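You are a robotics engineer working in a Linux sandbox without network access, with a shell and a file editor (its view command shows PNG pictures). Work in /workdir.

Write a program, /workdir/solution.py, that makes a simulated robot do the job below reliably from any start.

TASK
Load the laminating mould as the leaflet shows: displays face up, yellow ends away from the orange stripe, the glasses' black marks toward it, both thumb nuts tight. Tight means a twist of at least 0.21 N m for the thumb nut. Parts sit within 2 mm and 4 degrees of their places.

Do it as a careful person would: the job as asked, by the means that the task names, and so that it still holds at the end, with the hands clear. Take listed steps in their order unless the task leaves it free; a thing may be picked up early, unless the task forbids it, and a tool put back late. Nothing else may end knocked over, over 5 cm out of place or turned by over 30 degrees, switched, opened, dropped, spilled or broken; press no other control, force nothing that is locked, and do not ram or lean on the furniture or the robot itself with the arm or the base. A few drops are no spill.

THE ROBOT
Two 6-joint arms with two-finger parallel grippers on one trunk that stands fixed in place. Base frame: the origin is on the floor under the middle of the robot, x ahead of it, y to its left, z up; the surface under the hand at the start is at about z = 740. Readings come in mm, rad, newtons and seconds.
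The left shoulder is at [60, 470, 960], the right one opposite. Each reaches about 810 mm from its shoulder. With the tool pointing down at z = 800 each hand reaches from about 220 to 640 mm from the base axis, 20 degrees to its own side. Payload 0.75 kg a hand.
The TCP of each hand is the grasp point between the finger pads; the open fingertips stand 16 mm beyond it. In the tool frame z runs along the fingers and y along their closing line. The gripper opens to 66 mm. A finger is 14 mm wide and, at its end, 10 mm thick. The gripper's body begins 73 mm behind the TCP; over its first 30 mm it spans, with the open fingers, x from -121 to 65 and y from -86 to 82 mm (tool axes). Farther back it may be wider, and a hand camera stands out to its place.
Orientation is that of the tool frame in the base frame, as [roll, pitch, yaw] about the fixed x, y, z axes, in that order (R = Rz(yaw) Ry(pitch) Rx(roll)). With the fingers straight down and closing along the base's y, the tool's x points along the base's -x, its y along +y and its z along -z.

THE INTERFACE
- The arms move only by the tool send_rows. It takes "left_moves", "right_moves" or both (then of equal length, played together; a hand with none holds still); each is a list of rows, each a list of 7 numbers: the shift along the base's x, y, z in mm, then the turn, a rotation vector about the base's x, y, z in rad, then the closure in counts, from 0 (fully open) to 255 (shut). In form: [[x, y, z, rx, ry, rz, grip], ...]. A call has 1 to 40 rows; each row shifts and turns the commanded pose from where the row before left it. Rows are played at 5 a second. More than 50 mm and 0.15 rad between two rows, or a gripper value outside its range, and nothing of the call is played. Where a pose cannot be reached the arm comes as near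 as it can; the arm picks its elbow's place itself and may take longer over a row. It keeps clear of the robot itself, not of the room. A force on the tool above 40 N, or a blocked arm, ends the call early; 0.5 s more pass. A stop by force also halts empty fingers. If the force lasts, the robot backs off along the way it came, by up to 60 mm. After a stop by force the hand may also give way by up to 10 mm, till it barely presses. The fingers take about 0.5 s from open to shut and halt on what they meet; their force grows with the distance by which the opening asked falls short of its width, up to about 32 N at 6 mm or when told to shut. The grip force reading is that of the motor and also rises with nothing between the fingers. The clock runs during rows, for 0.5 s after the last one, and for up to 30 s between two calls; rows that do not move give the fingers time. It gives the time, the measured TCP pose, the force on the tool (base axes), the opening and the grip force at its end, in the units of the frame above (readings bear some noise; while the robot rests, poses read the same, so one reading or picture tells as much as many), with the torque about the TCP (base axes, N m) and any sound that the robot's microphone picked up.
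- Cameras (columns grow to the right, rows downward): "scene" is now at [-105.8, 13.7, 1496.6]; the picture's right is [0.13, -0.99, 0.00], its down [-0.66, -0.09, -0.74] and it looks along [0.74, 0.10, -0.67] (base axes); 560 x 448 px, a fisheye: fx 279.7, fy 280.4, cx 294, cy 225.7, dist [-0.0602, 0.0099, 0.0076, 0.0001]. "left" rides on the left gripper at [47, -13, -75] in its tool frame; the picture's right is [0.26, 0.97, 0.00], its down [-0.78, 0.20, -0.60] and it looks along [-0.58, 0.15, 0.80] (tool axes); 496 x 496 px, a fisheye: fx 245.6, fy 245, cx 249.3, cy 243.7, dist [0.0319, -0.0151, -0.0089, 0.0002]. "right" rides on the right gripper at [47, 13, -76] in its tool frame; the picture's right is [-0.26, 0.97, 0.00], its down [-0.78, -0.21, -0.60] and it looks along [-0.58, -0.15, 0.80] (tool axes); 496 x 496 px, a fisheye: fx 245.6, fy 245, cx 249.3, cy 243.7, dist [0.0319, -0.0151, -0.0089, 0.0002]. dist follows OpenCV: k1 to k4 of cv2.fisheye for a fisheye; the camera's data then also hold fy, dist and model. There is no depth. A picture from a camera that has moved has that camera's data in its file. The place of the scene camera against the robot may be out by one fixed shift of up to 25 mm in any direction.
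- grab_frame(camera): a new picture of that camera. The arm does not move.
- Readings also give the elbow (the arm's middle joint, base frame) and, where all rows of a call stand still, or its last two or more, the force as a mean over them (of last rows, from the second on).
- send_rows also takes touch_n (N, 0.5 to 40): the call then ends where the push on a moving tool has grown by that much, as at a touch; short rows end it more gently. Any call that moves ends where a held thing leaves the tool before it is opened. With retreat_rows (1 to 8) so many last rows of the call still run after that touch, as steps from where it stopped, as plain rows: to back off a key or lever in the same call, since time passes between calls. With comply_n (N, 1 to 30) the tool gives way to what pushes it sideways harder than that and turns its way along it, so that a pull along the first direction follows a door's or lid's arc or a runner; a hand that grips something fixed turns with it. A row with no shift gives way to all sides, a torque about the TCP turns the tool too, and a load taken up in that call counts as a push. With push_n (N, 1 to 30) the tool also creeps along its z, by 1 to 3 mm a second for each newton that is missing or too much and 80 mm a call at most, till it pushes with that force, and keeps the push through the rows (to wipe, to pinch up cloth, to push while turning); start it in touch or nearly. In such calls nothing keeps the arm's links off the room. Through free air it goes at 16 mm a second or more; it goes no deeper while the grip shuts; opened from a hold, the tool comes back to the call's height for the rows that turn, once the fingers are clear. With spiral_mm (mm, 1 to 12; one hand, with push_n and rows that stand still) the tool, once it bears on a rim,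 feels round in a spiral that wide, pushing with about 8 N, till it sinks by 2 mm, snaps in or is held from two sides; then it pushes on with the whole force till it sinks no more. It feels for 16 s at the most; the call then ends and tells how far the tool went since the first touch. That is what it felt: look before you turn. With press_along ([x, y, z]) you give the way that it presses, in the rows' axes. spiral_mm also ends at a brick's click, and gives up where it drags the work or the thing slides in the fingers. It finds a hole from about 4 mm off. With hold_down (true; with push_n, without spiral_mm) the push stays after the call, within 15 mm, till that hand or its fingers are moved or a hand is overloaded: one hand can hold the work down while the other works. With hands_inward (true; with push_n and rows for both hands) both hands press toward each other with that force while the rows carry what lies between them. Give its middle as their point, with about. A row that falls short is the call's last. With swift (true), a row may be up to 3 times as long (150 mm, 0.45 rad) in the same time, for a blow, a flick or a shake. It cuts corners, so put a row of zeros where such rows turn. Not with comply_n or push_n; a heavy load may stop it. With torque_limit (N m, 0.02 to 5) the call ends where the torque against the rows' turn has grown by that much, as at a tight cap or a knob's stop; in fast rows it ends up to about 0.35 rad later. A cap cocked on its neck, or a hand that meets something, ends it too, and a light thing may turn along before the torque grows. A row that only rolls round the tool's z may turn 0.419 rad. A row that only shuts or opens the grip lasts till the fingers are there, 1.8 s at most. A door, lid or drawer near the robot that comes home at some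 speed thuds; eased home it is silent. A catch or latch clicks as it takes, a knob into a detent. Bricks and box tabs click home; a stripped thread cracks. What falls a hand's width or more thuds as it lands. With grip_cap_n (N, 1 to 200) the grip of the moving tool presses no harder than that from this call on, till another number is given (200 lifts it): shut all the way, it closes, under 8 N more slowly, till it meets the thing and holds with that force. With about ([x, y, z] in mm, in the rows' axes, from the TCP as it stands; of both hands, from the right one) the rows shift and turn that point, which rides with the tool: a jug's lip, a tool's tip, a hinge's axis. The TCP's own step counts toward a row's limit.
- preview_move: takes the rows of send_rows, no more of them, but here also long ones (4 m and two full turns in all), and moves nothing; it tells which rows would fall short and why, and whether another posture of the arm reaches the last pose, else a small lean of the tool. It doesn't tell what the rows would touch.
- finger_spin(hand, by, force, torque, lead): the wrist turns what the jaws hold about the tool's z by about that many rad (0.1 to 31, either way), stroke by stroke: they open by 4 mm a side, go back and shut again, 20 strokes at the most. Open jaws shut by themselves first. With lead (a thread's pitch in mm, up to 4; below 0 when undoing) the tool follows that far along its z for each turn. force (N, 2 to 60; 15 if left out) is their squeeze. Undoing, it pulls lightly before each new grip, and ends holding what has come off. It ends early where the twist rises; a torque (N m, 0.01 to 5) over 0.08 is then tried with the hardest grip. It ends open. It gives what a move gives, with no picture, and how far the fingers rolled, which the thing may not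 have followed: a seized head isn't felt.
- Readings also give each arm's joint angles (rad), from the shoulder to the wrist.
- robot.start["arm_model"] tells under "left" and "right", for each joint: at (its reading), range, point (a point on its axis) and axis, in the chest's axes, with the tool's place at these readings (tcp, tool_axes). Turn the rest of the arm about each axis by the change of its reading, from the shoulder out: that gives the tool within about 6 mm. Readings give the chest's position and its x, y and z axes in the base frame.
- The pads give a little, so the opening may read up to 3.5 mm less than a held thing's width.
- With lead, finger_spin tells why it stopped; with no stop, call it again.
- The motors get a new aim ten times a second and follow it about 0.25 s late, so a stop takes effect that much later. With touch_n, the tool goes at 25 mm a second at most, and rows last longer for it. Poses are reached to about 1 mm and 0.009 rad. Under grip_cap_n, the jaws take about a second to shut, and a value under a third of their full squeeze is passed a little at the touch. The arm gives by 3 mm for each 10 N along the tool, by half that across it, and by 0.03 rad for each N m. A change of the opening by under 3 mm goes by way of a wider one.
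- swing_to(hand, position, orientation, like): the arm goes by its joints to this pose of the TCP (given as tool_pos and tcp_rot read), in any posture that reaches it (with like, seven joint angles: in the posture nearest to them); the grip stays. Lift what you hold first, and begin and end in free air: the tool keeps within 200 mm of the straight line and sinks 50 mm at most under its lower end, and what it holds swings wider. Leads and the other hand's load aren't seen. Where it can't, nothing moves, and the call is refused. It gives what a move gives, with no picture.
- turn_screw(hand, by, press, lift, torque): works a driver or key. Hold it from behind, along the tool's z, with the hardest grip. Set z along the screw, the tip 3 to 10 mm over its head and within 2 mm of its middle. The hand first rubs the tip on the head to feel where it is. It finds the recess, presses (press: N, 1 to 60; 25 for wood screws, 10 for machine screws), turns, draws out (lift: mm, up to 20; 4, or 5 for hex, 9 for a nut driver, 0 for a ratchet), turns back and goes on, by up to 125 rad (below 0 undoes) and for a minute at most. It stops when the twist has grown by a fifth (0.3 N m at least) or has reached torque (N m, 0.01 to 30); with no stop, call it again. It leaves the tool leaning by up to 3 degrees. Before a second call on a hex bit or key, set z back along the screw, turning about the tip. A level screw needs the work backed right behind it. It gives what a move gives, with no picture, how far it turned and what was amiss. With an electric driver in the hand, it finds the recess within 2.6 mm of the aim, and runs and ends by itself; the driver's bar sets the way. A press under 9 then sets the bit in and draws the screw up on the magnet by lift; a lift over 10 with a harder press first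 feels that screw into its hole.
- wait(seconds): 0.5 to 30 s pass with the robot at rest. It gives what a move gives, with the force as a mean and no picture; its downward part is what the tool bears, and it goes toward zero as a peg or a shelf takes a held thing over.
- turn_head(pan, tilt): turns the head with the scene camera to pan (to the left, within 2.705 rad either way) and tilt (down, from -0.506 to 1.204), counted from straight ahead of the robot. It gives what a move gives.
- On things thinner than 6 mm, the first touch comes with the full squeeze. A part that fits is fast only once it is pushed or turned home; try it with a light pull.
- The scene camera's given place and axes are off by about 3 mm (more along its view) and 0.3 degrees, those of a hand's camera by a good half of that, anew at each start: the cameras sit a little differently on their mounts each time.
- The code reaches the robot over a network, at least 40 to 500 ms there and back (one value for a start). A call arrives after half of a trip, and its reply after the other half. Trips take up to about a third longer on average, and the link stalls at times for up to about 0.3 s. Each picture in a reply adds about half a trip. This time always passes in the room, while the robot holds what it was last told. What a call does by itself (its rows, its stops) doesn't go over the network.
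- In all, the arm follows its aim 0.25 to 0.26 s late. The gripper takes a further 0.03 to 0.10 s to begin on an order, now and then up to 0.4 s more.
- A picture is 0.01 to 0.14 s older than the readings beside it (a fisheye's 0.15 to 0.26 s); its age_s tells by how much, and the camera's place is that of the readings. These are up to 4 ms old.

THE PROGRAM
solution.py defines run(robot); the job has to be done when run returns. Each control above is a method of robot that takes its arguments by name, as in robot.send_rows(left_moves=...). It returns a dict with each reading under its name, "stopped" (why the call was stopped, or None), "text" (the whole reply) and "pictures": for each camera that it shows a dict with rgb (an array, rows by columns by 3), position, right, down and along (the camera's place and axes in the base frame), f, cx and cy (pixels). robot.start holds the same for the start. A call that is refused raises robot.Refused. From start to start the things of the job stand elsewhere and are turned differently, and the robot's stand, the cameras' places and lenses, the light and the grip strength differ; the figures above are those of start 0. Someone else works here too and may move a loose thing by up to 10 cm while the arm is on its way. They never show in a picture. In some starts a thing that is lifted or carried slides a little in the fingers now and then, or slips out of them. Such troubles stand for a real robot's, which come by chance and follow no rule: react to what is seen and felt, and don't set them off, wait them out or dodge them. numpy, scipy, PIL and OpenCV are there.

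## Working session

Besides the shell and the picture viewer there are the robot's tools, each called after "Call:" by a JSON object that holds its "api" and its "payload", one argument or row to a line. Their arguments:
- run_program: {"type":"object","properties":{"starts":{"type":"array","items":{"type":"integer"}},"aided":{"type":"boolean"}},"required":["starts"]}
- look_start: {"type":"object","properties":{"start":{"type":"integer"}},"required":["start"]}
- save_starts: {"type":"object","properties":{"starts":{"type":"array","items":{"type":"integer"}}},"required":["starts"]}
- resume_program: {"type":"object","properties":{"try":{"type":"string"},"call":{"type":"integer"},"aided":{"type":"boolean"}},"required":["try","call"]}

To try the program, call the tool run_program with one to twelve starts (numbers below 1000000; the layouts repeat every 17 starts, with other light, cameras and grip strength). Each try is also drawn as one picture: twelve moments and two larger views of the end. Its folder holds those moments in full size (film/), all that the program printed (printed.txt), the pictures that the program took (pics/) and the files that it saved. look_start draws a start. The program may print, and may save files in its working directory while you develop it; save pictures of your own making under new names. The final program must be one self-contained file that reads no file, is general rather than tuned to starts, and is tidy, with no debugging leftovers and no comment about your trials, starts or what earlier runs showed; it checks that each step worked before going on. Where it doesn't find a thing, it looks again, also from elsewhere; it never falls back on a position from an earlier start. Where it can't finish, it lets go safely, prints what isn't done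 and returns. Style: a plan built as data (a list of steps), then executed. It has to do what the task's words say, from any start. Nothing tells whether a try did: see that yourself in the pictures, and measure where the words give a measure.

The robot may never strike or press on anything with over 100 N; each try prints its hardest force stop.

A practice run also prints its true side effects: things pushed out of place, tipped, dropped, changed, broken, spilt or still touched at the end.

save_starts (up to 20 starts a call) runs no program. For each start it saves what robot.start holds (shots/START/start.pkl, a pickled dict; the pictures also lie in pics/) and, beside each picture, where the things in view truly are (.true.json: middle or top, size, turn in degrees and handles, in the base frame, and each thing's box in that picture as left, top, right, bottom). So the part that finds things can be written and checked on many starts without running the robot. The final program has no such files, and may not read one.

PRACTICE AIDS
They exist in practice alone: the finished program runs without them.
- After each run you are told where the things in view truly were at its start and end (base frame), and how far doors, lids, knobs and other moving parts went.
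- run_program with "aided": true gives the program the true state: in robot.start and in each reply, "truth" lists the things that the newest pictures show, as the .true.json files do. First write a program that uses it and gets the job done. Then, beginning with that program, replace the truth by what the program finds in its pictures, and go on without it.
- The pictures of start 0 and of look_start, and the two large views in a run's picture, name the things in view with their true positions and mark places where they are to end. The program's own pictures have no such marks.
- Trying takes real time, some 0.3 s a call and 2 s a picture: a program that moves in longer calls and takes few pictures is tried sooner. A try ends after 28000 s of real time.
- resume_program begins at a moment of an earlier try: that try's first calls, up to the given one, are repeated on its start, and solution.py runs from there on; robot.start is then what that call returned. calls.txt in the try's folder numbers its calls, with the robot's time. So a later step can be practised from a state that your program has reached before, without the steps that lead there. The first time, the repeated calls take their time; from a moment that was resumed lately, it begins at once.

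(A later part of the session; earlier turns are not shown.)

```bash
cd /workdir && cat src/35_fit.py src/37_find.py src/40_linkage.py src/45_belief.py src/55_ground.py
```

```text
# ---------------------------------------------------------------- fitting a shape to a picture

def unhidden(view, points, blockers):
    """Which of the points, given in the camera's frame, the picture shows."""
    keep = view.shows(view.project(points))
    for body, place, margin, beyond in blockers:
        back = inv(place)
        keep[keep] = ~body.hides(back[:3, 3], apply(back, points[keep] * (1 + beyond)), margin)
    return keep


class Edges:
    """The edge samples of a shape as they should appear, for its pose T in the camera's frame."""

    def __init__(self, view, shape, T, blockers=(), most=700):
        eye = inv(T)[:3, 3]
        i = shape.visible(eye)
        points = apply(T, shape.points[i])
        pixels = view.project(points)
        pick = np.flatnonzero(unhidden(view, points, blockers))
        stride = max(1.0, len(pick) / most)
        pick = pick[(np.arange(int(len(pick) / stride)) * stride).astype(int)]
        self.index = i = i[pick]
        self.pixels, points = pixels[pick], points[pick]
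        moved = np.stack([view.project(points + 0.01 * axis) - self.pixels for axis in T[:3, :3].T], 2) / 0.01
        self.flow = np.concatenate([moved, np.cross(shape.points[i][:, None], moved)], 2)
        along = np.einsum("nij,nj->ni", moved, shape.along[i])
        self.weight = np.minimum(norm(along) * shape.length[i] * stride, 8.0)
        self.along = unit(along)
        self.inward = self.along[:, ::-1] * [1, -1]
        outward = np.einsum("nij,nj->ni", moved, shape.outward[i])
        self.inward *= np.where((outward * self.inward).sum(1) > 0, -1, 1)[:, None]
        self.J = np.einsum("ni,nij->nj", self.inward, self.flow)
        sight = eye - shape.points[i]
        outline = (sight * shape.n1[i]).sum(1) * (sight * shape.n2[i]).sum(1) < 0
        self.cue = np.where(outline | shape.marked[i], shape.cue[i], ANY)

    def find(self, view, reach):
        """Offset and contrast of the likeliest edge of the picture across each sample."""
        s = np.arange(-reach - 0.75, reach + 0.76, 0.25)
        line = self.pixels[:, None] + s[:, None] * self.inward[:, None]
        profile = sum(view.sample(line + k * self.along[:, None]) for k in (-1, 0, 1)) / 3
        step, s = profile[:, 4:] - profile[:, :-4], s[3:-3]
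        size = np.where(self.cue[:, None] == ANY, norm(step) / 1.73, np.einsum("nkc,nc->nk", step, MIXES[self.cue]))
        a, b, c = size[:, :-2], size[:, 1:-1], size[:, 2:]
        rank = np.where((b >= a) & (b > c) & (b > 1.5), np.sqrt(np.abs(b)) * np.exp(-(s / reach) ** 2), 0)
        best = np.arange(len(rank)), rank.argmax(1)
        a, b, c = a[best], b[best], c[best]
        offset = s[best[1]] + 0.25 * np.clip(0.5 * (a - c) / np.minimum(a - 2 * b + c, -1e-6), -1, 1)
        return offset, np.where(rank[best] > 0, b, 0)


@dataclass
class Fit:
    T: np.ndarray           # pose in the camera's frame
    info: np.ndarray        # inverse covariance that the picture alone gives
    length: float           # of the edges that should be seen, in pixels
    support: float          # of those that were found
    cost: float             # squared distance from the prior, in standard deviations

    @property
    def share(self):
        return self.support / self.length


def search(view, shape, T, cov, blockers, keep=3):
    """The few poses near T at which the shape's edges lie best on those of the picture."""
    e = Edges(view, shape, T, blockers, most=220)
    if len(e.index) < 8:
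        return []
    random = np.random.default_rng(0)
    stiffness = e.J.T @ e.J / len(e.J)
    wander = np.sqrt(np.trace(stiffness @ cov))
    if wander < 1.0:
        return [T]
    prior = np.linalg.inv(cov)
    facing = np.rint(np.arctan2(e.inward[:, 1], e.inward[:, 0]) * 8 / np.pi).astype(int) % 16
    weight = e.weight / e.weight.sum() / 255
    flow = e.flow.astype(np.float32)
    corner = np.maximum(e.pixels.min(0) - 3 * wander - 6, -1).round()
    span = np.minimum(e.pixels.max(0) + 3 * wander + 6, view.clear.shape[::-1]) - corner

    @functools.cache
    def maps(cue, cell):
        return view.edge_maps(cue, corner, (span / cell).astype(int) + 2, cell)

    def score(d, blur):
        d, cell = d.astype(np.float32), round(blur / 1.3)
        x, y = (np.clip((e.pixels[:, k] - corner[k] + d @ flow[:, k].T) / cell + 0.5, 0, span[k] / cell + 1).astype(int) for k in (0, 1))
        total = -0.004 * ((d @ prior) * d).sum(1)
        for cue in np.unique(e.cue):
            k = e.cue == cue
            total += maps(cue, cell)[facing[k], y[:, k], x[:, k]] @ weight[k]
        return total

    def distinct(d, blur, count):
        d = d[np.argsort(-score(d, blur))[:400]]
        chosen = []
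        while len(d) and len(chosen) < count:
            chosen.append(d[0])
            d = d[(((d - d[0]) @ stiffness) * (d - d[0])).sum(1) > (0.6 * blur) ** 2]
        return np.array(chosen)

    blurs = [b for b in (5.0, 2.5, 1.3) if b < max(wander, 1.4)]
    d = random.standard_normal((int(np.clip(300 * wander, 600, 4000)), 6)) @ np.linalg.cholesky(cov).T * 1.2
    d[0] = 0
    for blur, count in zip(blurs, (24, 12, 8)[-len(blurs):]):
        d = distinct(d, blur, count)
        for size in (1.0, 0.7, 0.5, 0.35):
            steps = np.linalg.cholesky(np.linalg.inv(prior + 6 * stiffness / (size * 1.5 * blur) ** 2))
            tries = d[:, None] + random.standard_normal((len(d), 40, 6)) @ steps.T
            tries[:, 0] = d
            d = tries[np.arange(len(d)), score(tries.reshape(-1, 6), blur).reshape(len(d), -1).argmax(1)]
    return [T @ nudge(x) for x in distinct(d, 1.3, keep)]


def refine(view, shape, T, start, cov, blockers):
    """Draws the pose from start onto the nearest edges; T and cov are the prior."""
    prior, now = np.linalg.inv(cov), start
    for reach in (4.0, 3.0, 2.0, 1.5):
        e = Edges(view, shape, now, blockers)
        if len(e.index) < 8:
            return None
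        offset, contrast = e.find(view, reach)
        strength = contrast ** 2 / (contrast ** 2 + 5.0 ** 2)
        trust = e.weight / (3.0 + e.weight.sum() / 150) / 0.3 ** 2
        d, back = np.zeros(6), between(now, T)
        for _ in range(4):
            close = 1 / (1 + ((offset - e.J @ d) / (0.3 * reach)) ** 2)
            w = strength * close * trust
            info = e.J.T @ (e.J * w[:, None])
            d = np.linalg.solve(info + prior, e.J.T @ (w * offset) + prior @ back)
        now = now @ nudge(d)
    found = (strength * np.exp(-((offset - e.J @ d) / 1.0) ** 2) * e.weight).sum()
    back = between(T, now)
    return Fit(now, info, e.weight.sum(), found, back @ prior @ back)


def fit(view, shape, T, cov, blockers=()):
    """The best pose of the shape near T, or None where too little of it is in the picture."""
    fits = [refine(view, shape, T, start, cov, blockers) for start in search(view, shape, T, cov, blockers)]
    return max((f for f in fits if f), key=lambda f: f.share - 0.003 * f.cost, default=None)


# ---------------------------------------------------------------- finding shapes anywhere on the table

@functools.cache
def stencil(kind):
    """Samples of the edges that a thing shows from above: places, inward directions and cues."""
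    shape = kind.shape
    i = shape.visible(np.array([0, 0, 1e4]))
    i = i[(np.abs(shape.points[i, 2] - kind.level) < 4.5) & (np.abs(shape.along[i, 2]) < 0.1)]
    i = i if kind.big else i[shape.cue[i] != ANY]
    run = np.cumsum(shape.length[i])
    i = i[np.searchsorted(run, (np.arange(90) + 0.5) * run[-1] / 90)]
    return shape.points[i, :2], np.arctan2(-shape.outward[i, 1], -shape.outward[i, 0]), shape.cue[i]


def candidates(view, kind, low, high, known):
    """The poses between two corners at which a thing may lie in the picture, each with a score.
    Big things are sought in the head's pictures, small ones in those of the hands."""
    points, inward, cues = stencil(kind)
    floor, cell = TABLE + 8 * (kind in SHEETS), 3.5 if kind.big else 1.5 if kind.shape.radius < 50 else 2.0
    cells = lattice(np.arange(low[0], high[0] + 19, 20), np.arange(low[1], high[1] + 19, 20), (floor,))
    cells = cells[view.worth(cells) > (0 if kind.big else 0.35)]
    if len(cells) < 2 or kind.big != (view.T[2, 3] > TABLE + 550):
        return []
    low, high = cells.min(0)[:2] - 10, cells.max(0)[:2] + 10
    rim = int(norm(points).max() / cell) + 2
    plan = view.from_above(low - rim * cell, high + rim * cell, floor + kind.level, cell)
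    window = low - rim * cell, plan.clear.shape, floor + kind.level, cell
    plan.clear[view.shadows(known, *window)] = 0
    under = view.shadows([thing for thing in known if thing.kind in SHEETS and kind in SHEETS], *window) * np.uint8(70)
    maps = {cue: np.maximum(plan.edge_maps(cue, 0, under.shape[::-1]), under) for cue in set(cues)}
    height, width = np.array(plan.clear.shape) - 2 * rim
    best, yaws = np.zeros((height, width), np.uint16), np.zeros((height, width))
    for yaw in np.arange(*kind.turned, min(2.4 / rim, 0.17)):
        total = np.zeros_like(best)
        cells = np.rint(points @ turns(2, yaw)[:2, :2].T / cell).astype(int) + rim
        for (x, y), k, cue in zip(cells, np.rint((inward + yaw) * 8 / np.pi).astype(int) % 16, cues):
            total += maps[cue][k, y:y + height, x:x + width]
        yaws[total > best] = yaw
        np.maximum(best, total, out=best)
    rows, columns = np.nonzero((best == cv2.dilate(best, np.ones((7, 7), np.uint8))) & (best > 0.15 * 255 * len(points)))
    found = [(best[r, c] / 255 / len(points), flat(*(low + cell * np.array([c, r])), floor, yaws[r, c])) for r, c in zip(rows, columns)]
    return sorted(found, key=lambda f: -f[0])[:kind.count + 3 + 10 * under.any()]


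def facing(view, kind, T, blockers=()):
    """From 2, if the thing's mark is at the end where the pose T has it, to -2, if it is at the other."""
    on, beside, mix = kind.mark
    verdict = 0.0
    for sign, end in ((1, T), (-1, T @ HALF_TURN)):
        a, b = apply(end, on), apply(end, beside)
        keep = unhidden(view, a, blockers) & unhidden(view, b, blockers)
        if keep.sum() >= 3:
            near = np.array([view.project(apply(end, on[keep] + [0, y, 0])) for y in (-1.2, 0, 1.2)])
            contrast = np.median((view.sample(near) @ mix).max(0) - view.sample(view.project(b[keep])) @ mix)
            verdict += sign * np.clip(2 * contrast - 1, -1, 1)
    return verdict

# ---------------------------------------------------------------- the arms' geometry

def turns(axis, angles):
    """Rotation matrices about one base axis, for an array of angles."""
    i, j = (axis + 1) % 3, (axis + 2) % 3
    R = np.zeros(np.shape(angles) + (3, 3))
    R[..., axis, axis] = 1
    R[..., i, i] = R[..., j, j] = np.cos(angles)
    R[..., j, i] = np.sin(angles)
    R[..., i, j] = -R[..., j, i]
    return R


def poses(R, p):
    T = np.zeros(np.shape(R)[:-2] + (4, 4))
    T[..., :3, :3], T[..., :3, 3], T[..., 3, 3] = R, p, 1
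    return T


class Linkage:
    """Waist, shoulder, elbow and a wrist whose three axes meet. Works on arrays of postures."""

    def __init__(self, model, chest):
        self.used = [i for i, (low, high) in enumerate(model["range"]) if high > low]
        self.low, self.high = np.array(model["range"])[self.used].T
        _, shoulder, elbow, _, wrist, _ = np.array(model["point"])[self.used]
        self.shoulder = shoulder + chest
        self.upper, self.fore, self.hand = norm(elbow - shoulder), norm(wrist - elbow), norm(model["tcp"] - wrist)
        self.signs = np.where([1, 0, 0, 1, 0, 1], -np.sign(model["axis"][0][2]), 1)
        q = self.angles(model["at"])
        heading = rot((0, 0, q[0])) @ (elbow - shoulder)
        self.crook = np.arctan2(heading[0], heading[2]) - q[1]

    def angles(self, readings):
        """The readings, counted alike for both arms."""
        return np.array(readings)[self.used] * self.signs

    def chain(self, q):
        """The tool's pose, and a point on each joint's axis with that axis."""
        q = np.moveaxis(q, -1, 0)
        waist = turns(2, -q[0])
        fore = waist @ turns(1, q[1] + q[2])
        rolled = fore @ turns(2, -q[3])
        R = rolled @ turns(1, q[4]) @ turns(2, -q[5])
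        elbow = self.shoulder + self.upper * (waist @ turns(1, q[1] + self.crook))[..., 2]
        wrist = elbow + self.fore * fore[..., 2]
        shoulder = np.broadcast_to(self.shoulder, wrist.shape)
        points = np.stack([shoulder, shoulder, elbow, wrist, wrist, wrist], -2)
        axes = np.stack([-waist[..., 2], waist[..., 1], waist[..., 1], -fore[..., 2], rolled[..., 1], -R[..., 2]], -2)
        return poses(R, wrist + self.hand * R[..., 2]), points, axes

    def tool(self, q):
        return self.chain(q)[0]

    def jacobian(self, q):
        """How the tool is nudged, in its own frame, by each joint."""
        T, points, axes = self.chain(q)
        return np.r_[T[:3, :3].T @ np.cross(axes, T[:3, 3] - points).T, T[:3, :3].T @ axes.T]

    def weight(self, q):
        """Roughly the torque (N m) of the arm's own weight on each joint."""
        T, points, axes = self.chain(q)
        shoulder, elbow, wrist = points[..., 1, :], points[..., 2, :], points[..., 3, :]
        masses = ((2, (shoulder + elbow) / 2, 0.8), (3, (elbow + wrist) / 2, 0.7), (6, wrist + 90 * T[..., :3, 2], 0.8))
        torque = np.zeros(np.shape(q))
        for joints, centre, kg in masses:
            moment = np.cross(centre[..., None, :] - points, [0, 0, -0.00981 * kg])
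            torque[..., :joints] += (moment * axes).sum(-1)[..., :joints]
        return torque

    def solve(self, T):
        """Joint angles for tool poses, with the elbow up and the wrist bent down."""
        d = T[..., :3, 3] - self.hand * T[..., :3, 2] - self.shoulder
        span = norm(d)
        bend = np.arccos(np.clip((span ** 2 - self.upper ** 2 - self.fore ** 2) / (2 * self.upper * self.fore), -1, 1))
        lift = np.arctan2(self.fore * np.sin(bend), self.upper + self.fore * np.cos(bend))
        upper = np.arctan2(norm(d[..., :2]), d[..., 2]) - lift
        waist = -np.arctan2(d[..., 1], d[..., 0])
        W = np.swapaxes(turns(2, -waist) @ turns(1, upper + bend), -1, -2) @ T[..., :3, :3]
        return np.stack([waist, upper - self.crook, bend + self.crook, -np.arctan2(W[..., 1, 2], W[..., 0, 2]),
                         np.arccos(np.clip(W[..., 2, 2], -1, 1)), -np.arctan2(W[..., 2, 1], -W[..., 2, 0])], -1)

    def room(self, q):
        """How far (rad) a posture stays from the joints' ends, the straight elbow and the straight wrist."""
        low = np.maximum(self.low + 0.03, [-2, -2, self.crook + 0.15, -2.2, 0.2, -4])
        high = np.minimum(self.high - [0.03, 0.012, 0.3, 0.03, 0.05, 0.03], [2, 4, 4, 2.2, 4, 4])
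        return np.minimum(q - low, high - q).min(-1)

# ---------------------------------------------------------------- what is known, and how well

class Trouble(Exception):
    """A step did not go as meant."""


class Lost(Trouble):
    """A thing is not where it was thought to be."""

    def __init__(self, thing):
        super().__init__(f"the {thing.kind.name} is not where it should be")
        self.thing = thing


class Belief:
    """One Gaussian over the errors of the arms and cameras and the poses of the things."""

    def __init__(self):
        self.cov = np.zeros((0, 0))
        self.members = []

    def enrol(self, member, cov):
        member.slot = np.arange(len(cov)) + len(self.cov)
        self.cov = np.pad(self.cov, (0, len(cov)))
        self.members.append(member)
        self.reset(member.slot, cov)

    def reset(self, slot, cov):
        self.cov[slot] = self.cov[:, slot] = 0
        self.loosen(slot, cov)

    def loosen(self, slot, cov):
        self.cov[np.ix_(slot, slot)] += cov

    def step(self, frame, local, slot=None):
        """A frame within a frame. Each is a pose, and how the errors nudge it."""
        J = adjoint(inv(local)) @ frame[1]
        if slot is not None:
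            J[:, slot] += np.eye(6)
        return frame[0] @ local, J

    def base(self):
        return np.eye(4), np.zeros((6, len(self.cov)))

    def relative(self, outer, inner):
        """The pose of one frame in another, how the errors nudge it, and its covariance."""
        (A, Ja), (B, Jb) = outer(), inner()
        T = inv(A) @ B
        H = Jb - adjoint(inv(T)) @ Ja
        return T, H, H @ self.cov @ H.T + spread(0.02, 0.005)

    def learn(self, outer, inner, T, info, noise):
        """Takes in a fit: T is the pose found under this belief widened by noise, info what the picture added."""
        now, H, cov = self.relative(outer, inner)
        T = now @ nudge(cov @ np.linalg.solve(cov + noise, between(now, T)))
        for _ in range(3):
            now, H, cov = self.relative(outer, inner)
            change = self.cov @ H.T @ np.linalg.solve(cov, between(now, T))
            for member in self.members:
                member.correct(change[member.slot])
        link = self.cov @ H.T
        self.cov -= link @ np.linalg.solve(np.eye(6) + info @ (cov + noise), info) @ link.T
        self.cov = (self.cov + self.cov.T) / 2

    def measure(self, outer, inner, T, cov):
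        """Takes in that one frame stands at T in the other, give or take cov."""
        now, _, prior = self.relative(outer, inner)
        found = now @ nudge(prior @ np.linalg.solve(prior + cov, between(now, T)))
        self.learn(outer, inner, found, np.linalg.inv(cov), 0)


class Thing:
    """A thing on the table. Its pose is kept in the frame of what carries it: the table, the mould or a hand."""

    def __init__(self, belief, kind, T, cov):
        self.belief, self.kind, self.shape = belief, kind, kind.tracked
        self.carrier, self.local = None, T
        self.under = []         # the sheets that lie on it
        self.ends = 0.0         # how sure it is which end is which
        self.fresh = False      # whether it was seen from close by since it last moved
        self.misses = 0         # how often a hand has failed to take it
        self.shoves = 0         # how often it was drawn along
        self.screwed = 0.0      # how far a nut was turned down its stud (rad)
        self.tight = False
        belief.enrol(self, cov)

    def correct(self, d):
        self.local = self.local @ nudge(d)

    def frame(self):
        return self.belief.step(self.carrier.frame() if self.carrier else self.belief.base(), self.local, self.slot)

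    @property
    def T(self):
        return self.carrier.T @ self.local if self.carrier else self.local

    def hand_to(self, carrier):
        self.local, H, _ = self.belief.relative(carrier.frame if carrier else self.belief.base, self.frame)
        self.carrier, cov = carrier, self.belief.cov
        cov[self.slot] = H @ cov
        cov[:, self.slot] = cov @ H.T

    def turn(self, by):
        """Takes the thing's frame to be turned by that much against what it was."""
        self.local, A, cov = self.local @ by, adjoint(inv(by)), self.belief.cov
        cov[self.slot] = A @ cov[self.slot]
        cov[:, self.slot] = cov[:, self.slot] @ A.T

    def loosen(self, mm, degrees):
        """Adds doubt along the thing's axes, or along the tool's if a hand holds it."""
        A = adjoint(inv(self.local)) if isinstance(self.carrier, Arm) else np.eye(6)
        self.belief.loosen(self.slot, A @ spread(mm, degrees) @ A.T)

    def put(self, local, mm, degrees):
        self.local = local
        self.belief.reset(self.slot, spread(mm, degrees))

# ---------------------------------------------------------------- room to move

def along_edges(corners, step):
    """Points on the lines between all corners of a convex body, one for each cell of that size."""
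    pairs = np.array(list(itertools.combinations(corners, 2)))
    t = np.linspace(0, 1, 2 + int(2 * norm(pairs[:, 0] - pairs[:, 1]).max() / step))[:, None]
    points = np.r_[corners, (pairs[:, :1] + t * (pairs[:, 1:] - pairs[:, :1])).reshape(-1, 3)]
    return points[np.unique(np.floor(points / step), axis=0, return_index=True)[1]]


@functools.cache
def skin(shape):
    """Points on the underside of a shape."""
    low, high = shape.corners.min(0), shape.corners.max(0)
    grid = lattice(*(np.linspace(a + 0.3, b - 0.3, int((b - a) / 6) + 2) for a, b in zip(low[:2], high[:2])), (0,))
    columns = grid[:, None] + np.outer(np.arange(0, high[2]), [0, 0, 1])
    inside = shape.depth(columns.reshape(-1, 3) + [0, 0, 0.05]).reshape(len(grid), -1) > 0
    return columns[np.arange(len(grid)), inside.argmax(1)][inside.any(1)]


def lattice(*axes):
    return np.array(list(itertools.product(*axes)), float)


TIP = 16.5
FINGERTIP = lattice(np.linspace(-7, 7, 5), np.linspace(0, 10, 4), (TIP, 10, 3))
FINGER = np.vstack([along_edges(part, 8.0) for part in FINGER_PARTS])
FINGER = np.r_[FINGER[FINGER[:, 2] < 0], lattice((-7, 0, 7), (0, 5, 10), (-4, -11))]
BODY = lattice(np.linspace(-121, 65, 12), np.linspace(-86, 86, 11), (-73, -103))


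SHEET_FACE = lattice(np.linspace(-28.7, 28.7, 29), np.linspace(-62.7, 62.7, 41), (0,))
SHEET_FACE = SHEET_FACE[norm(np.maximum(np.abs(SHEET_FACE[:, :2]) - [22.6, 56.6], 0)) < 6.4]


def both_fingers(points, gap):
    return np.r_[on_finger(points, 1, gap), on_finger(points, -1, gap)]


class Ground:
    """A map of the things' heights, one cell to a millimetre."""

    CORNER, SIZE = np.array([50, -850]), (900, 1700)

    def __init__(self, things, floor=TABLE):
        self.maps = {0: np.full(self.SIZE, floor, np.float32)}
        for thing in things:
            self.paint(thing.shape, thing.T)

    def paint(self, shape, T):
        for solid in shape.solids:
            corners = apply(T, solid.points)[:, :2] - self.CORNER
            low, high = np.maximum(corners.min(0).astype(int), 0), np.minimum(corners.max(0).astype(int) + 2, self.SIZE)
            if (high <= low).any():
                continue
            inside = np.zeros(high - low, np.uint8)
            cv2.fillConvexPoly(inside, cv2.convexHull(np.rint((corners - low)[:, ::-1]).astype(np.int32)), 1)
            i, j = np.nonzero(inside)
            planes = solid.planes * [1, 1, 1, -1] @ inv(T)
            planes = planes[planes[:, 2] > 0.3]
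            z = (-(np.c_[i, j] + low + self.CORNER) @ planes[:, :2].T - planes[:, 3]) / planes[:, 2]
            np.maximum.at(self.maps[0], (i + low[0], j + low[1]), z.min(1, initial=apply(T, solid.points)[:, 2].max()))

    def height(self, points, grow=0):
        """The greatest height within grow mm of each point."""
        if grow not in self.maps:
            self.maps[grow] = cv2.dilate(self.maps[0], cv2.getStructuringElement(cv2.MORPH_ELLIPSE, (2 * grow + 1,) * 2))
        i, j = (np.clip(points[..., k] + (0.5 - self.CORNER[k]), 0, self.SIZE[k] - 1).astype(np.int32) for k in (0, 1))
        return self.maps[grow][i, j]

    def over(self, T, points, grow):
        """For each pose, how high the points that ride on it stay over the ground."""
        T = T.astype(np.float32)
        placed = points.astype(np.float32) @ np.swapaxes(T[..., :3, :3], -1, -2) + T[..., None, :3, 3]
        return (placed[..., 2] - self.height(placed, grow)).min(-1)

    def over_hand(self, T, gap, grow=2):
        """The same for the hand without its fingertips."""
        return np.minimum(self.over(T, both_fingers(FINGER, gap), grow + 1), self.over(T, BODY, 12) - 4)

    def over_all(self, T, gap, load=None, grow=12):
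        points = both_fingers(FINGERTIP, gap)
        if load is not None:
            points = np.r_[points, load]
        return np.minimum(self.over(T, points, grow), self.over_hand(T, gap, grow - 1))

    def resting(self, T, stiffness):
        """The pose near T in which a sheet lies on the ground; stiffness keeps its tilt near that of T."""
        points = apply(T, SHEET_FACE)
        rises = np.float32(np.c_[self.height(points) - T[2, 3], T[:2, 3] - points[:, :2]])
        start = slope = -T[:2, 2] / T[2, 2]
        for step in (0.025, 0.006, 0.0015):
            slopes = slope + step * lattice(range(-4, 5), range(-4, 5))
            heights = (np.float32(np.c_[np.ones(len(slopes)), slopes]) @ rises.T).max(1)
            best = (heights + stiffness * norm(slopes - start) ** 2).argmin()
            slope = slopes[best]
        return pose(rot(np.cross(T[:3, 2], unit(np.r_[-slope, 1]))) @ T[:3, :3], T[:3, 3] + [0, 0, heights[best]])
```

```bash
cd /workdir && cat src/60_bench.py src/62_guess.py src/65_stock.py
```

```text
# ---------------------------------------------------------------- the bench: arms, things, looking and travelling

def sight_noise(T):
    """What a picture cannot be trusted with, for a thing at T in the camera's frame."""
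    way, far = unit(inv(T)[:3, 3]), norm(T[:3, 3])
    noise = spread(0.05 + 0.0012 * far, 0.15)
    noise[:3, :3] += np.outer(way, way) * (0.004 * far) ** 2
    return noise


class Bench:
    """What the robot knows of its table, and its ways of looking and of getting about."""

    def __init__(self, robot):
        self.robot, self.belief = robot, Belief()
        self.arms = [Arm(robot, hand, self.belief) for hand in HANDS]
        self.head = Head(robot, self.belief)
        self.things, self.mould, self.top = [], None, None
        self.task = None        # the thing that is being loaded, and its place
        self.random = np.random.default_rng(0)

    def add(self, kind, T, cov):
        self.things.append(Thing(self.belief, kind, T, cov))
        return self.things[-1]

    def forget(self, thing):
        self.things.remove(thing)
        self.uncover(thing)

    def neighbours(self, thing, within=150):
        return [t for t in self.all(GUIDE, NUT, *SHEETS) if t is not thing and t.carrier is None and norm(t.T[:2, 3] - thing.T[:2, 3]) < within]

    def uncover(self, sheet):
        """Takes note that a sheet no longer lies on others."""
        for thing in self.things:
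            thing.under = [other for other in thing.under if other is not sheet]

    def all(self, *kinds):
        return [thing for thing in self.things if thing.kind in kinds]

    def ground(self, *without, floor=TABLE):
        return Ground([t for t in self.things if t not in without and t.carrier not in self.arms], floor)

    def covers(self, sheet):
        """The sheets that lie on one, and those on them."""
        found = list(sheet.under)
        for cover in found:
            found += [other for other in cover.under if other not in found and other is not sheet]
        return found

    def lay(self, sheet):
        """Takes in that a loose sheet rests on what is under it, if that agrees with what was seen."""
        above = [other for other in self.all(*SHEETS) if other.carrier is None and sheet not in other.under and other is not sheet]
        T = self.ground(sheet, *above).resting(sheet.T, 400)
        noise = spread([30, 30, 0.7], [1.0, 0.6, 30])
        d, cov = between(sheet.T, T), self.belief.relative(self.belief.base, sheet.frame)[2]
        note('  lay', sheet.kind.name, d[2:5] * [1, 57, 57], d @ np.linalg.solve(cov + noise, d))
        if d @ np.linalg.solve(cov + noise, d) < 25:
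            self.belief.measure(self.belief.base, sheet.frame, T, noise)

    def blockers(self, view, T, shape, but=None, through=()):
        """What may hide a shape at T in the camera's frame. Things in through do so even from just behind it."""
        camera, centre = inv(view.camera()[0]), apply(T, shape.centre)
        found = []
        for thing in self.things:
            place = camera @ thing.T
            other = apply(place, thing.shape.centre)
            apart = np.arccos(np.clip(unit(centre) @ unit(other), -1, 1))
            if thing is not but and apart < 1.2 * (shape.radius / norm(centre) + thing.shape.radius / norm(other)):
                found.append((thing.shape, place, *((2.0, 0.2) if thing in through else (-0.2, 0))))
        return found

    def sight(self, view, thing, least=0.5):
        """Fits a thing to a picture and, if the fit is good, learns from it. Gives the fit and whether it was good."""
        T, _, cov = self.belief.relative(view.camera, thing.frame)
        noise = sight_noise(T) + spread(3, 1) * (thing.kind is BOARD)
        blockers = self.blockers(view, T, thing.shape, thing, thing.under)
        found = fit(view, thing.shape, T, cov + noise, blockers)
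        good = bool(found) and found.share > least and found.support > 60 and found.cost < 45
        if found:
            note('  fit', thing.kind.name, 'share', found.share, 'sup', int(found.support), 'cost', found.cost, between(T, found.T) * [1, 1, 1, 57, 57, 57], '' if good else 'BAD')
        if good:
            self.belief.learn(view.camera, thing.frame, found.T, found.info, noise)
        if good and thing.kind.mark:
            thing.ends = 0.7 * thing.ends + facing(view, thing.kind, found.T, blockers)
            if thing.ends < -0.5 and thing.kind in SHEETS:
                thing.turn(HALF_TURN)
                thing.ends *= -1
        return found, good

    def travel(self, arm, goal, margin=20):
        """Moves to a posture, no higher than it takes to pass over everything. The other arm makes way first."""
        for other in self.arms:
            if other is not arm and goal is not arm.parked and np.abs(other.q - other.parked).max() > 0.1:
                self.travel(other, other.parked)
        path = arm.q + (goal - arm.q) * np.linspace(0, 1, 60)[:, None]
        tools = arm.pose_at(path)
        room = self.ground(floor=TABLE + 20 * (np.ptp(tools[:, :2, 3], axis=0).max() > 60)).over_all(tools, arm.gap, arm.load_points())
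        run = np.r_[0, np.cumsum(norm(np.diff(tools[:, :3, 3], axis=0)) + 100 * norm(np.diff(tools[:, :3, :3], axis=0)).max(1))]
        wanted = np.minimum(margin, np.maximum(np.minimum(room[0] + run / 2, room[-1] + (run[-1] - run) / 2), 8))
        lift = np.maximum(np.maximum(wanted - room, 0) - 0.5 * np.abs(run[:, None] - run), 0).max(1)
        tools = np.concatenate([shift(z=h) @ T[None] for T, h in [(tools[0], lift[0] / 2), *zip(tools, lift), (tools[-1], lift[-1] / 2)]])
        path = np.vstack([arm.solve(tools), goal])
        return arm.follow(path, 30 if arm.load else 45)

    def overview(self, pan, tilt):
        """A picture of the head's camera, with the arms out of its way."""
        for arm in self.arms:
            if np.abs(arm.q - arm.parked).max() > 0.1:
                self.travel(arm, arm.parked)
        return self.head.picture(pan, tilt)

    def outlooks(self, arm, centres, near, far, count=3000):
        """Random postures from which the hand's camera has one of the points in the free part of its picture."""
        draw, centres = self.random.uniform, self.random.choice(centres, count)
        heading = np.arctan2(*(centres - arm.linkage.shoulder).T[1::-1]) + draw(-1.2, 1.2, count)
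        R = turns(2, heading) @ turns(1, draw(-0.9, 0.3, count)) @ DOWN @ turns(2, draw(-np.pi, np.pi, count))
        ways = unit(np.c_[draw(-0.5, 0.35, count), draw(-0.4, 0.4, count), np.ones(count)])
        offsets = arm.eye[:3, 3] + ways * draw(near, far, count)[:, None]
        q = arm.solve(poses(R, centres - np.einsum("nij,nj->ni", R, offsets)))
        q = q[arm.linkage.room(q) > 0.02]
        return q[self.ground().over_all(arm.pose_at(q), arm.gap, arm.load_points()) > 25]

    def prospects(self, arm, q, points):
        """For each posture and point: whether the picture would show it, how steeply and from how far."""
        cameras = arm.pose_at(q) @ arm.eye
        sights = points - cameras[:, None, :3, 3]
        return arm.lens.shows(arm.lens.project(sights @ cameras[:, :3, :3])), -unit(sights)[..., 2], norm(sights)

    def view_of(self, arm, points, near, far, earlier=()):
        """Takes a picture of the points from a posture that is not far away and differs from the earlier ones."""
        q = self.outlooks(arm, points.mean(0)[None], near, far)
        if not len(q):
            raise Trouble("no place to look from")
        shown, steep, distance = self.prospects(arm, q, points)
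        score = (shown * steep * np.sqrt(near / distance)).mean(1) - 0.03 * norm((q - arm.q) * [2, 2, 2, 1, 1, 0.6])
        for other in earlier:
            score -= 0.4 * np.exp(-norm((q - other) * [2, 2, 2, 1.5, 1.5, 0.7]) ** 2)
        self.travel(arm, q[score.argmax()])
        return arm.picture()

    def survey(self, low, high):
        """Takes pictures with the hands' cameras, till they show each place between two corners twice."""
        cells = lattice(np.arange(low[0], high[0], 25), np.arange(low[1], high[1], 25), (TABLE + 10,))
        cells = cells[Ground(self.all(BOARD)).height(cells, 12) <= TABLE]
        wanting, views = np.full(len(cells), 2.0), []
        for arm in sorted(self.arms, key=lambda a: -norm(a.q - a.parked)):
            side = cells[:, 1] * np.sign(arm.linkage.shoulder[1]) > -30
            if not side.any():
                continue
            q = self.outlooks(arm, cells[side], 220, 330)
            shown, steep, distance = self.prospects(arm, q, cells)
            worth = shown * np.clip((steep - 0.6) / 0.2, 0, 1) * np.clip((420 - distance) / 120, 0, 1)
            chosen = []
            while len(chosen) < 9:
                gain = np.minimum(worth, wanting)[:, side].sum(1)
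                if gain.max() < 6:
                    break
                chosen.append(q[gain.argmax()])
                wanting = np.maximum(wanting - worth[gain.argmax()], 0)
                worth[norm(q - chosen[-1]) < 0.4] = 0
            while chosen:
                self.travel(arm, chosen.pop(np.argmin([norm(goal - arm.q) for goal in chosen])))
                views.append(arm.picture())
                self.sight(views[-1], self.mould)
        return views

# ---------------------------------------------------------------- telling from several pictures what lies where

def lying(kind, mm, degrees):
    """Covariance of a thing that lies at an uncertain place: sheets may lie on others, the rest stands on the table."""
    z, tilt = (6, 5) if kind in SHEETS else (0.2, 0.02)
    return spread([mm, mm, z], [tilt, tilt, degrees])


def askew(kind, A, B):
    """How far (mm) the outline of a thing moves between two poses, whichever way round it lies."""
    d = between(A, B)
    period = kind.turned[1] - kind.turned[0] if kind is not BOARD else 2 * np.pi
    turn = (yaw_of(B) - yaw_of(A) + period / 2) % period - period / 2
    return norm(d[:2]) + abs(turn) * min(kind.shape.radius, 70)


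def rivals(kind):
    """The kinds whose edges may be taken for those of this one."""
    return SHEETS if kind in SHEETS else (kind,)


def best_views(views, points):
    worth = np.array([view.worth(points).mean() for view in views])
    return [views[i] for i in np.argsort(-worth)[:4] if worth[i] > 0.3 * worth.max()]


class Guess:
    """A place where a thing may lie, and how well the pictures bear that out."""

    def __init__(self, kind, T, views):
        self.kind, self.T, self.score = kind, T, 0.0
        self.views = best_views(views, apply(T, kind.shape.points[::len(kind.shape.points) // 40]))

    def weigh(self, bench):
        results = [self.tried(bench, self.T)]
        if self.kind.mark and 0.35 < results[0][0] < 0.7:
            results.append(self.tried(bench, self.T @ HALF_TURN))
        self.score, self.T = max(results, key=lambda result: result[0])

    def tried(self, bench, place):
        kind, cov = self.kind, lying(self.kind, 5, 5)
        found = expected = ends = 0.0
        for view in self.views:
            T = inv(view.camera()[0]) @ place
            noise = sight_noise(T) + spread(0.7, 0.2)
            blockers = bench.blockers(view, T, kind.shape, through=bench.all(*rivals(kind)))
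            f = fit(view, kind.shape, T, cov + noise, blockers)
            if f is None:
                continue
            found, expected = found + f.support, expected + f.length
            if f.share > 0.4 and f.support > 40:
                place = place @ nudge(cov @ np.linalg.solve(cov + noise, between(T, f.T)))
                cov = cov - cov @ np.linalg.solve(np.eye(6) + f.info @ (cov + noise), f.info) @ cov
                ends += facing(view, kind, f.T, blockers) if kind.mark else 0
            elif found < 0.3 * expected > 60:
                break
        return found / (expected + 90), place @ HALF_TURN if ends < 0 else place


def guesses(bench, views, kind, low, high):
    """The likeliest places for things of a kind, weighed."""
    places, found, known = [], [], [thing for thing in bench.things if thing.kind is not REST]
    for score, T in sorted((c for view in views for c in candidates(view, kind, low, high, known)), key=lambda c: -c[0]):
        same = next((place for place in places if askew(kind, place[1], T) < 10), None)
        if same:
            same[0] += 0.3 * max(score - 0.33, 0)
        else:
            places.append([score, T])
    for _, T in sorted(places, key=lambda place: -place[0]):
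        if len(found) < 2 * kind.count + 4 + 10 * bool(bench.all(*rivals(kind))) and all(askew(kind, guess.T, T) > (22 if guess.score > 0.5 else 10) for guess in found):
            found.append(Guess(kind, T, views))
            found[-1].weigh(bench)
    return found


def within(sheet, points, margin):
    """Which points lie over or under a sheet, grown by the margin."""
    return (np.abs(apply(inv(sheet.T), points)[:, :2]) < SHEET.max(0) + margin).all(1)


def overlapping(bench, sheet):
    """The other loose sheets that lie on a sheet or under it."""
    others = [other for other in bench.all(*SHEETS) if sheet.kind in SHEETS and other is not sheet and other.carrier is None]
    return [other for other in others if within(other, apply(sheet.T, sheet.shape.points), -0.5).any()]


def crossing(bench, views, sheet, other):
    """How plainly the edges of a sheet show where they cross another; below 0 if they do not."""
    inside = within(other, apply(sheet.T, sheet.shape.points), -2)
    verdict = 0.0
    for view in best_views(views, apply(sheet.T, sheet.shape.points[inside])) if inside.any() else ():
        T = inv(view.camera()[0]) @ sheet.T
        found = refine(view, sheet.shape, T, T, spread(1.0, 0.3), bench.blockers(view, T, sheet.shape, sheet, [other, *sheet.under]))
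        thirds = [b for b in bench.blockers(view, T, sheet.shape, sheet, sheet.under) if norm(b[1] - inv(view.camera()[0]) @ other.T).max() > 1e-6]
        e = Edges(view, sheet.shape, found.T if found else T, thirds)
        if inside[e.index].any():
            contrast = e.find(view, 1.5)[1]
            verdict += ((contrast ** 2 / (contrast ** 2 + 14.0 ** 2) - 0.4) * e.weight)[inside[e.index]].sum()
    return verdict


def stack(bench, views, sheet):
    """Tells for each sheet that overlaps this one which of the two lies on top."""
    for other in overlapping(bench, sheet):
        points = apply(sheet.T, sheet.shape.points)
        higher = apply(inv(other.T), points[within(other, points, 0)])[:, 2].mean() - (sheet.kind.height + other.kind.height) / 2
        a, b = crossing(bench, views, sheet, other), crossing(bench, views, other, sheet)
        note('stack', sheet.kind.name, sheet.T[:2, 3].round(), other.kind.name, other.T[:2, 3].round(), a, b, higher)
        upper, lower = (sheet, other) if a - b + 4 * higher > 0 else (other, sheet)
        upper.under = [thing for thing in upper.under if thing is not lower]
        lower.under = [thing for thing in lower.under if thing is not upper] + [upper]


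def discover(bench, views, kinds, low=LOW, high=HIGH):
    """Adds the things of these kinds that the pictures show and that are not yet known, the clearest first."""
    def wanted(kind):
        return len(bench.all(kind)) < kind.count

    open_guesses = [guess for kind in kinds if wanted(kind) for guess in guesses(bench, views, kind, low, high)]
    added = []
    while open_guesses:
        best = max(open_guesses, key=lambda guess: guess.score)
        note('best', best.kind.name, best.score, best.T[:3, 3], np.array([g.score for g in open_guesses if g.kind is best.kind]))
        if best.score < (0.57 if best.kind in SHEETS else 0.52 if added else 0.48):
            break
        T = best.T if best.kind in SHEETS else flat(*best.T[:2, 3], TABLE, yaw_of(best.T))
        thing = bench.add(best.kind, T, lying(best.kind, 3, 2))
        thing.under = overlapping(bench, thing)
        for view in best.views:
            bench.sight(view, thing, 0.4)
        stack(bench, views, thing)
        added.append(thing)
        open_guesses = [guess for guess in open_guesses if guess is not best and wanted(guess.kind)]
        for guess in open_guesses:
            if norm(guess.T[:2, 3] - best.T[:2, 3]) < guess.kind.shape.radius + best.kind.shape.radius:
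                guess.weigh(bench)
    return added + discover(bench, views, kinds, low, high) if added else []

# ---------------------------------------------------------------- taking stock of the table

def find_mould(bench):
    """Finds the mould with the head's camera, and gives that picture."""
    for pan, tilt in ((0, 0.8), (0.35, 0.85), (-0.35, 0.85), (0, 1.05), (0, 0.55)):
        view = bench.overview(pan, tilt)
        camera, wide = view.camera()[0], spread([6, 6, 1], [0.2, 0.2, 3])
        fits = [fit(view, MOULD.shape, inv(camera) @ T, wide) for _, T in candidates(view, MOULD, LOW, HIGH, [])]
        fits = [f for f in fits if f and f.share > 0.47 and f.support > 100]
        if fits:
            T = max(fits, key=lambda f: f.share * f.support ** 0.5).T
            T = camera @ T @ (HALF_TURN if facing(view, MOULD, T) < 0 else np.eye(4))
            bench.mould = bench.mould or bench.add(MOULD, T, spread(1, 1))
            bench.mould.put(flat(*T[:2, 3], TABLE, yaw_of(T)), [20, 20, 0.1], [0.03, 0.03, 2])
            bench.sight(view, bench.mould, 0.45)
            return view
    raise Trouble("the mould is not to be seen")


def calibrate(bench, arm):
    """Shows the mould to a hand's camera from several sides, which tells the errors of the arm."""
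    postures, good = [], 0
    while good < 5:
        if len(postures) - good in (3, 6):
            find_mould(bench)
        if len(postures) - good > 8:
            raise Trouble(f"the {arm.hand} hand's camera does not find the mould")
        points = apply(bench.mould.T, lattice((-110, -40, 40, 110), (-75, 0, 75), (DECK,)))
        view = bench.view_of(arm, points, *((170, 290) if good else (260, 330)), postures)
        postures.append(arm.q)
        good += bench.sight(view, bench.mould)[1]


class TableTop:
    """Where the head's camera shows the table to be bare but for the things of the job."""

    CELL = 4.0

    def __init__(self, view, things):
        plan = view.from_above(LOW, HIGH, TABLE, self.CELL)
        taken = view.shadows([thing for thing in things if thing.kind is not BOARD], LOW, plan.clear.shape, TABLE, self.CELL)
        beside = ~taken & (cv2.dilate(taken.astype(np.uint8), np.ones((15, 15), np.uint8)) > 0)
        colour = np.log(plan.smooth + 8)
        colour -= np.median(colour[beside], 0)
        light = colour.mean(2)
        bare = (norm(colour - light[..., None]) < 0.07) & (np.abs(light) < 0.25) & (plan.clear > 0)
        among = cv2.fillConvexPoly(np.zeros_like(plan.clear), cv2.convexHull(cv2.findNonZero(np.uint8(taken))), 1)
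        mask = cv2.morphologyEx(np.uint8(bare | taken), cv2.MORPH_CLOSE, np.ones((2, 2), np.uint8))
        self.mask = cv2.erode(mask, np.ones((5, 5), np.uint8), borderValue=0) & cv2.dilate(among, np.ones((7, 7), np.uint8)) > 0

    def bare(self, points):
        j, i = (np.clip((points[..., k] - LOW[k]) / self.CELL + 0.5, 0, self.mask.shape[1 - k] - 1).astype(int) for k in (0, 1))
        return self.mask[i, j]


def take_stock(bench):
    """Finds all the things of the job, and learns the arms' errors on the way."""
    overview = find_mould(bench)
    for arm in bench.arms:
        calibrate(bench, arm)
    boards = discover(bench, [overview], [BOARD], *BACK)
    views = bench.survey(LOW, HIGH)
    for board in boards:
        bench.forget(board)
    discover(bench, [overview] + views, [BOARD], *BACK)
    discover(bench, [overview] + views, [PLATE])
    discover(bench, views, SHEETS)
    discover(bench, [overview] + views, [REST, GUIDE, NUT])
    for sheet in sorted(bench.all(*SHEETS), key=lambda sheet: -len(bench.covers(sheet))):
        sheet.loosen([0, 0, 2], [1.5, 1.5, 0])
        bench.lay(sheet)
    bench.top = TableTop(overview, bench.things)
```

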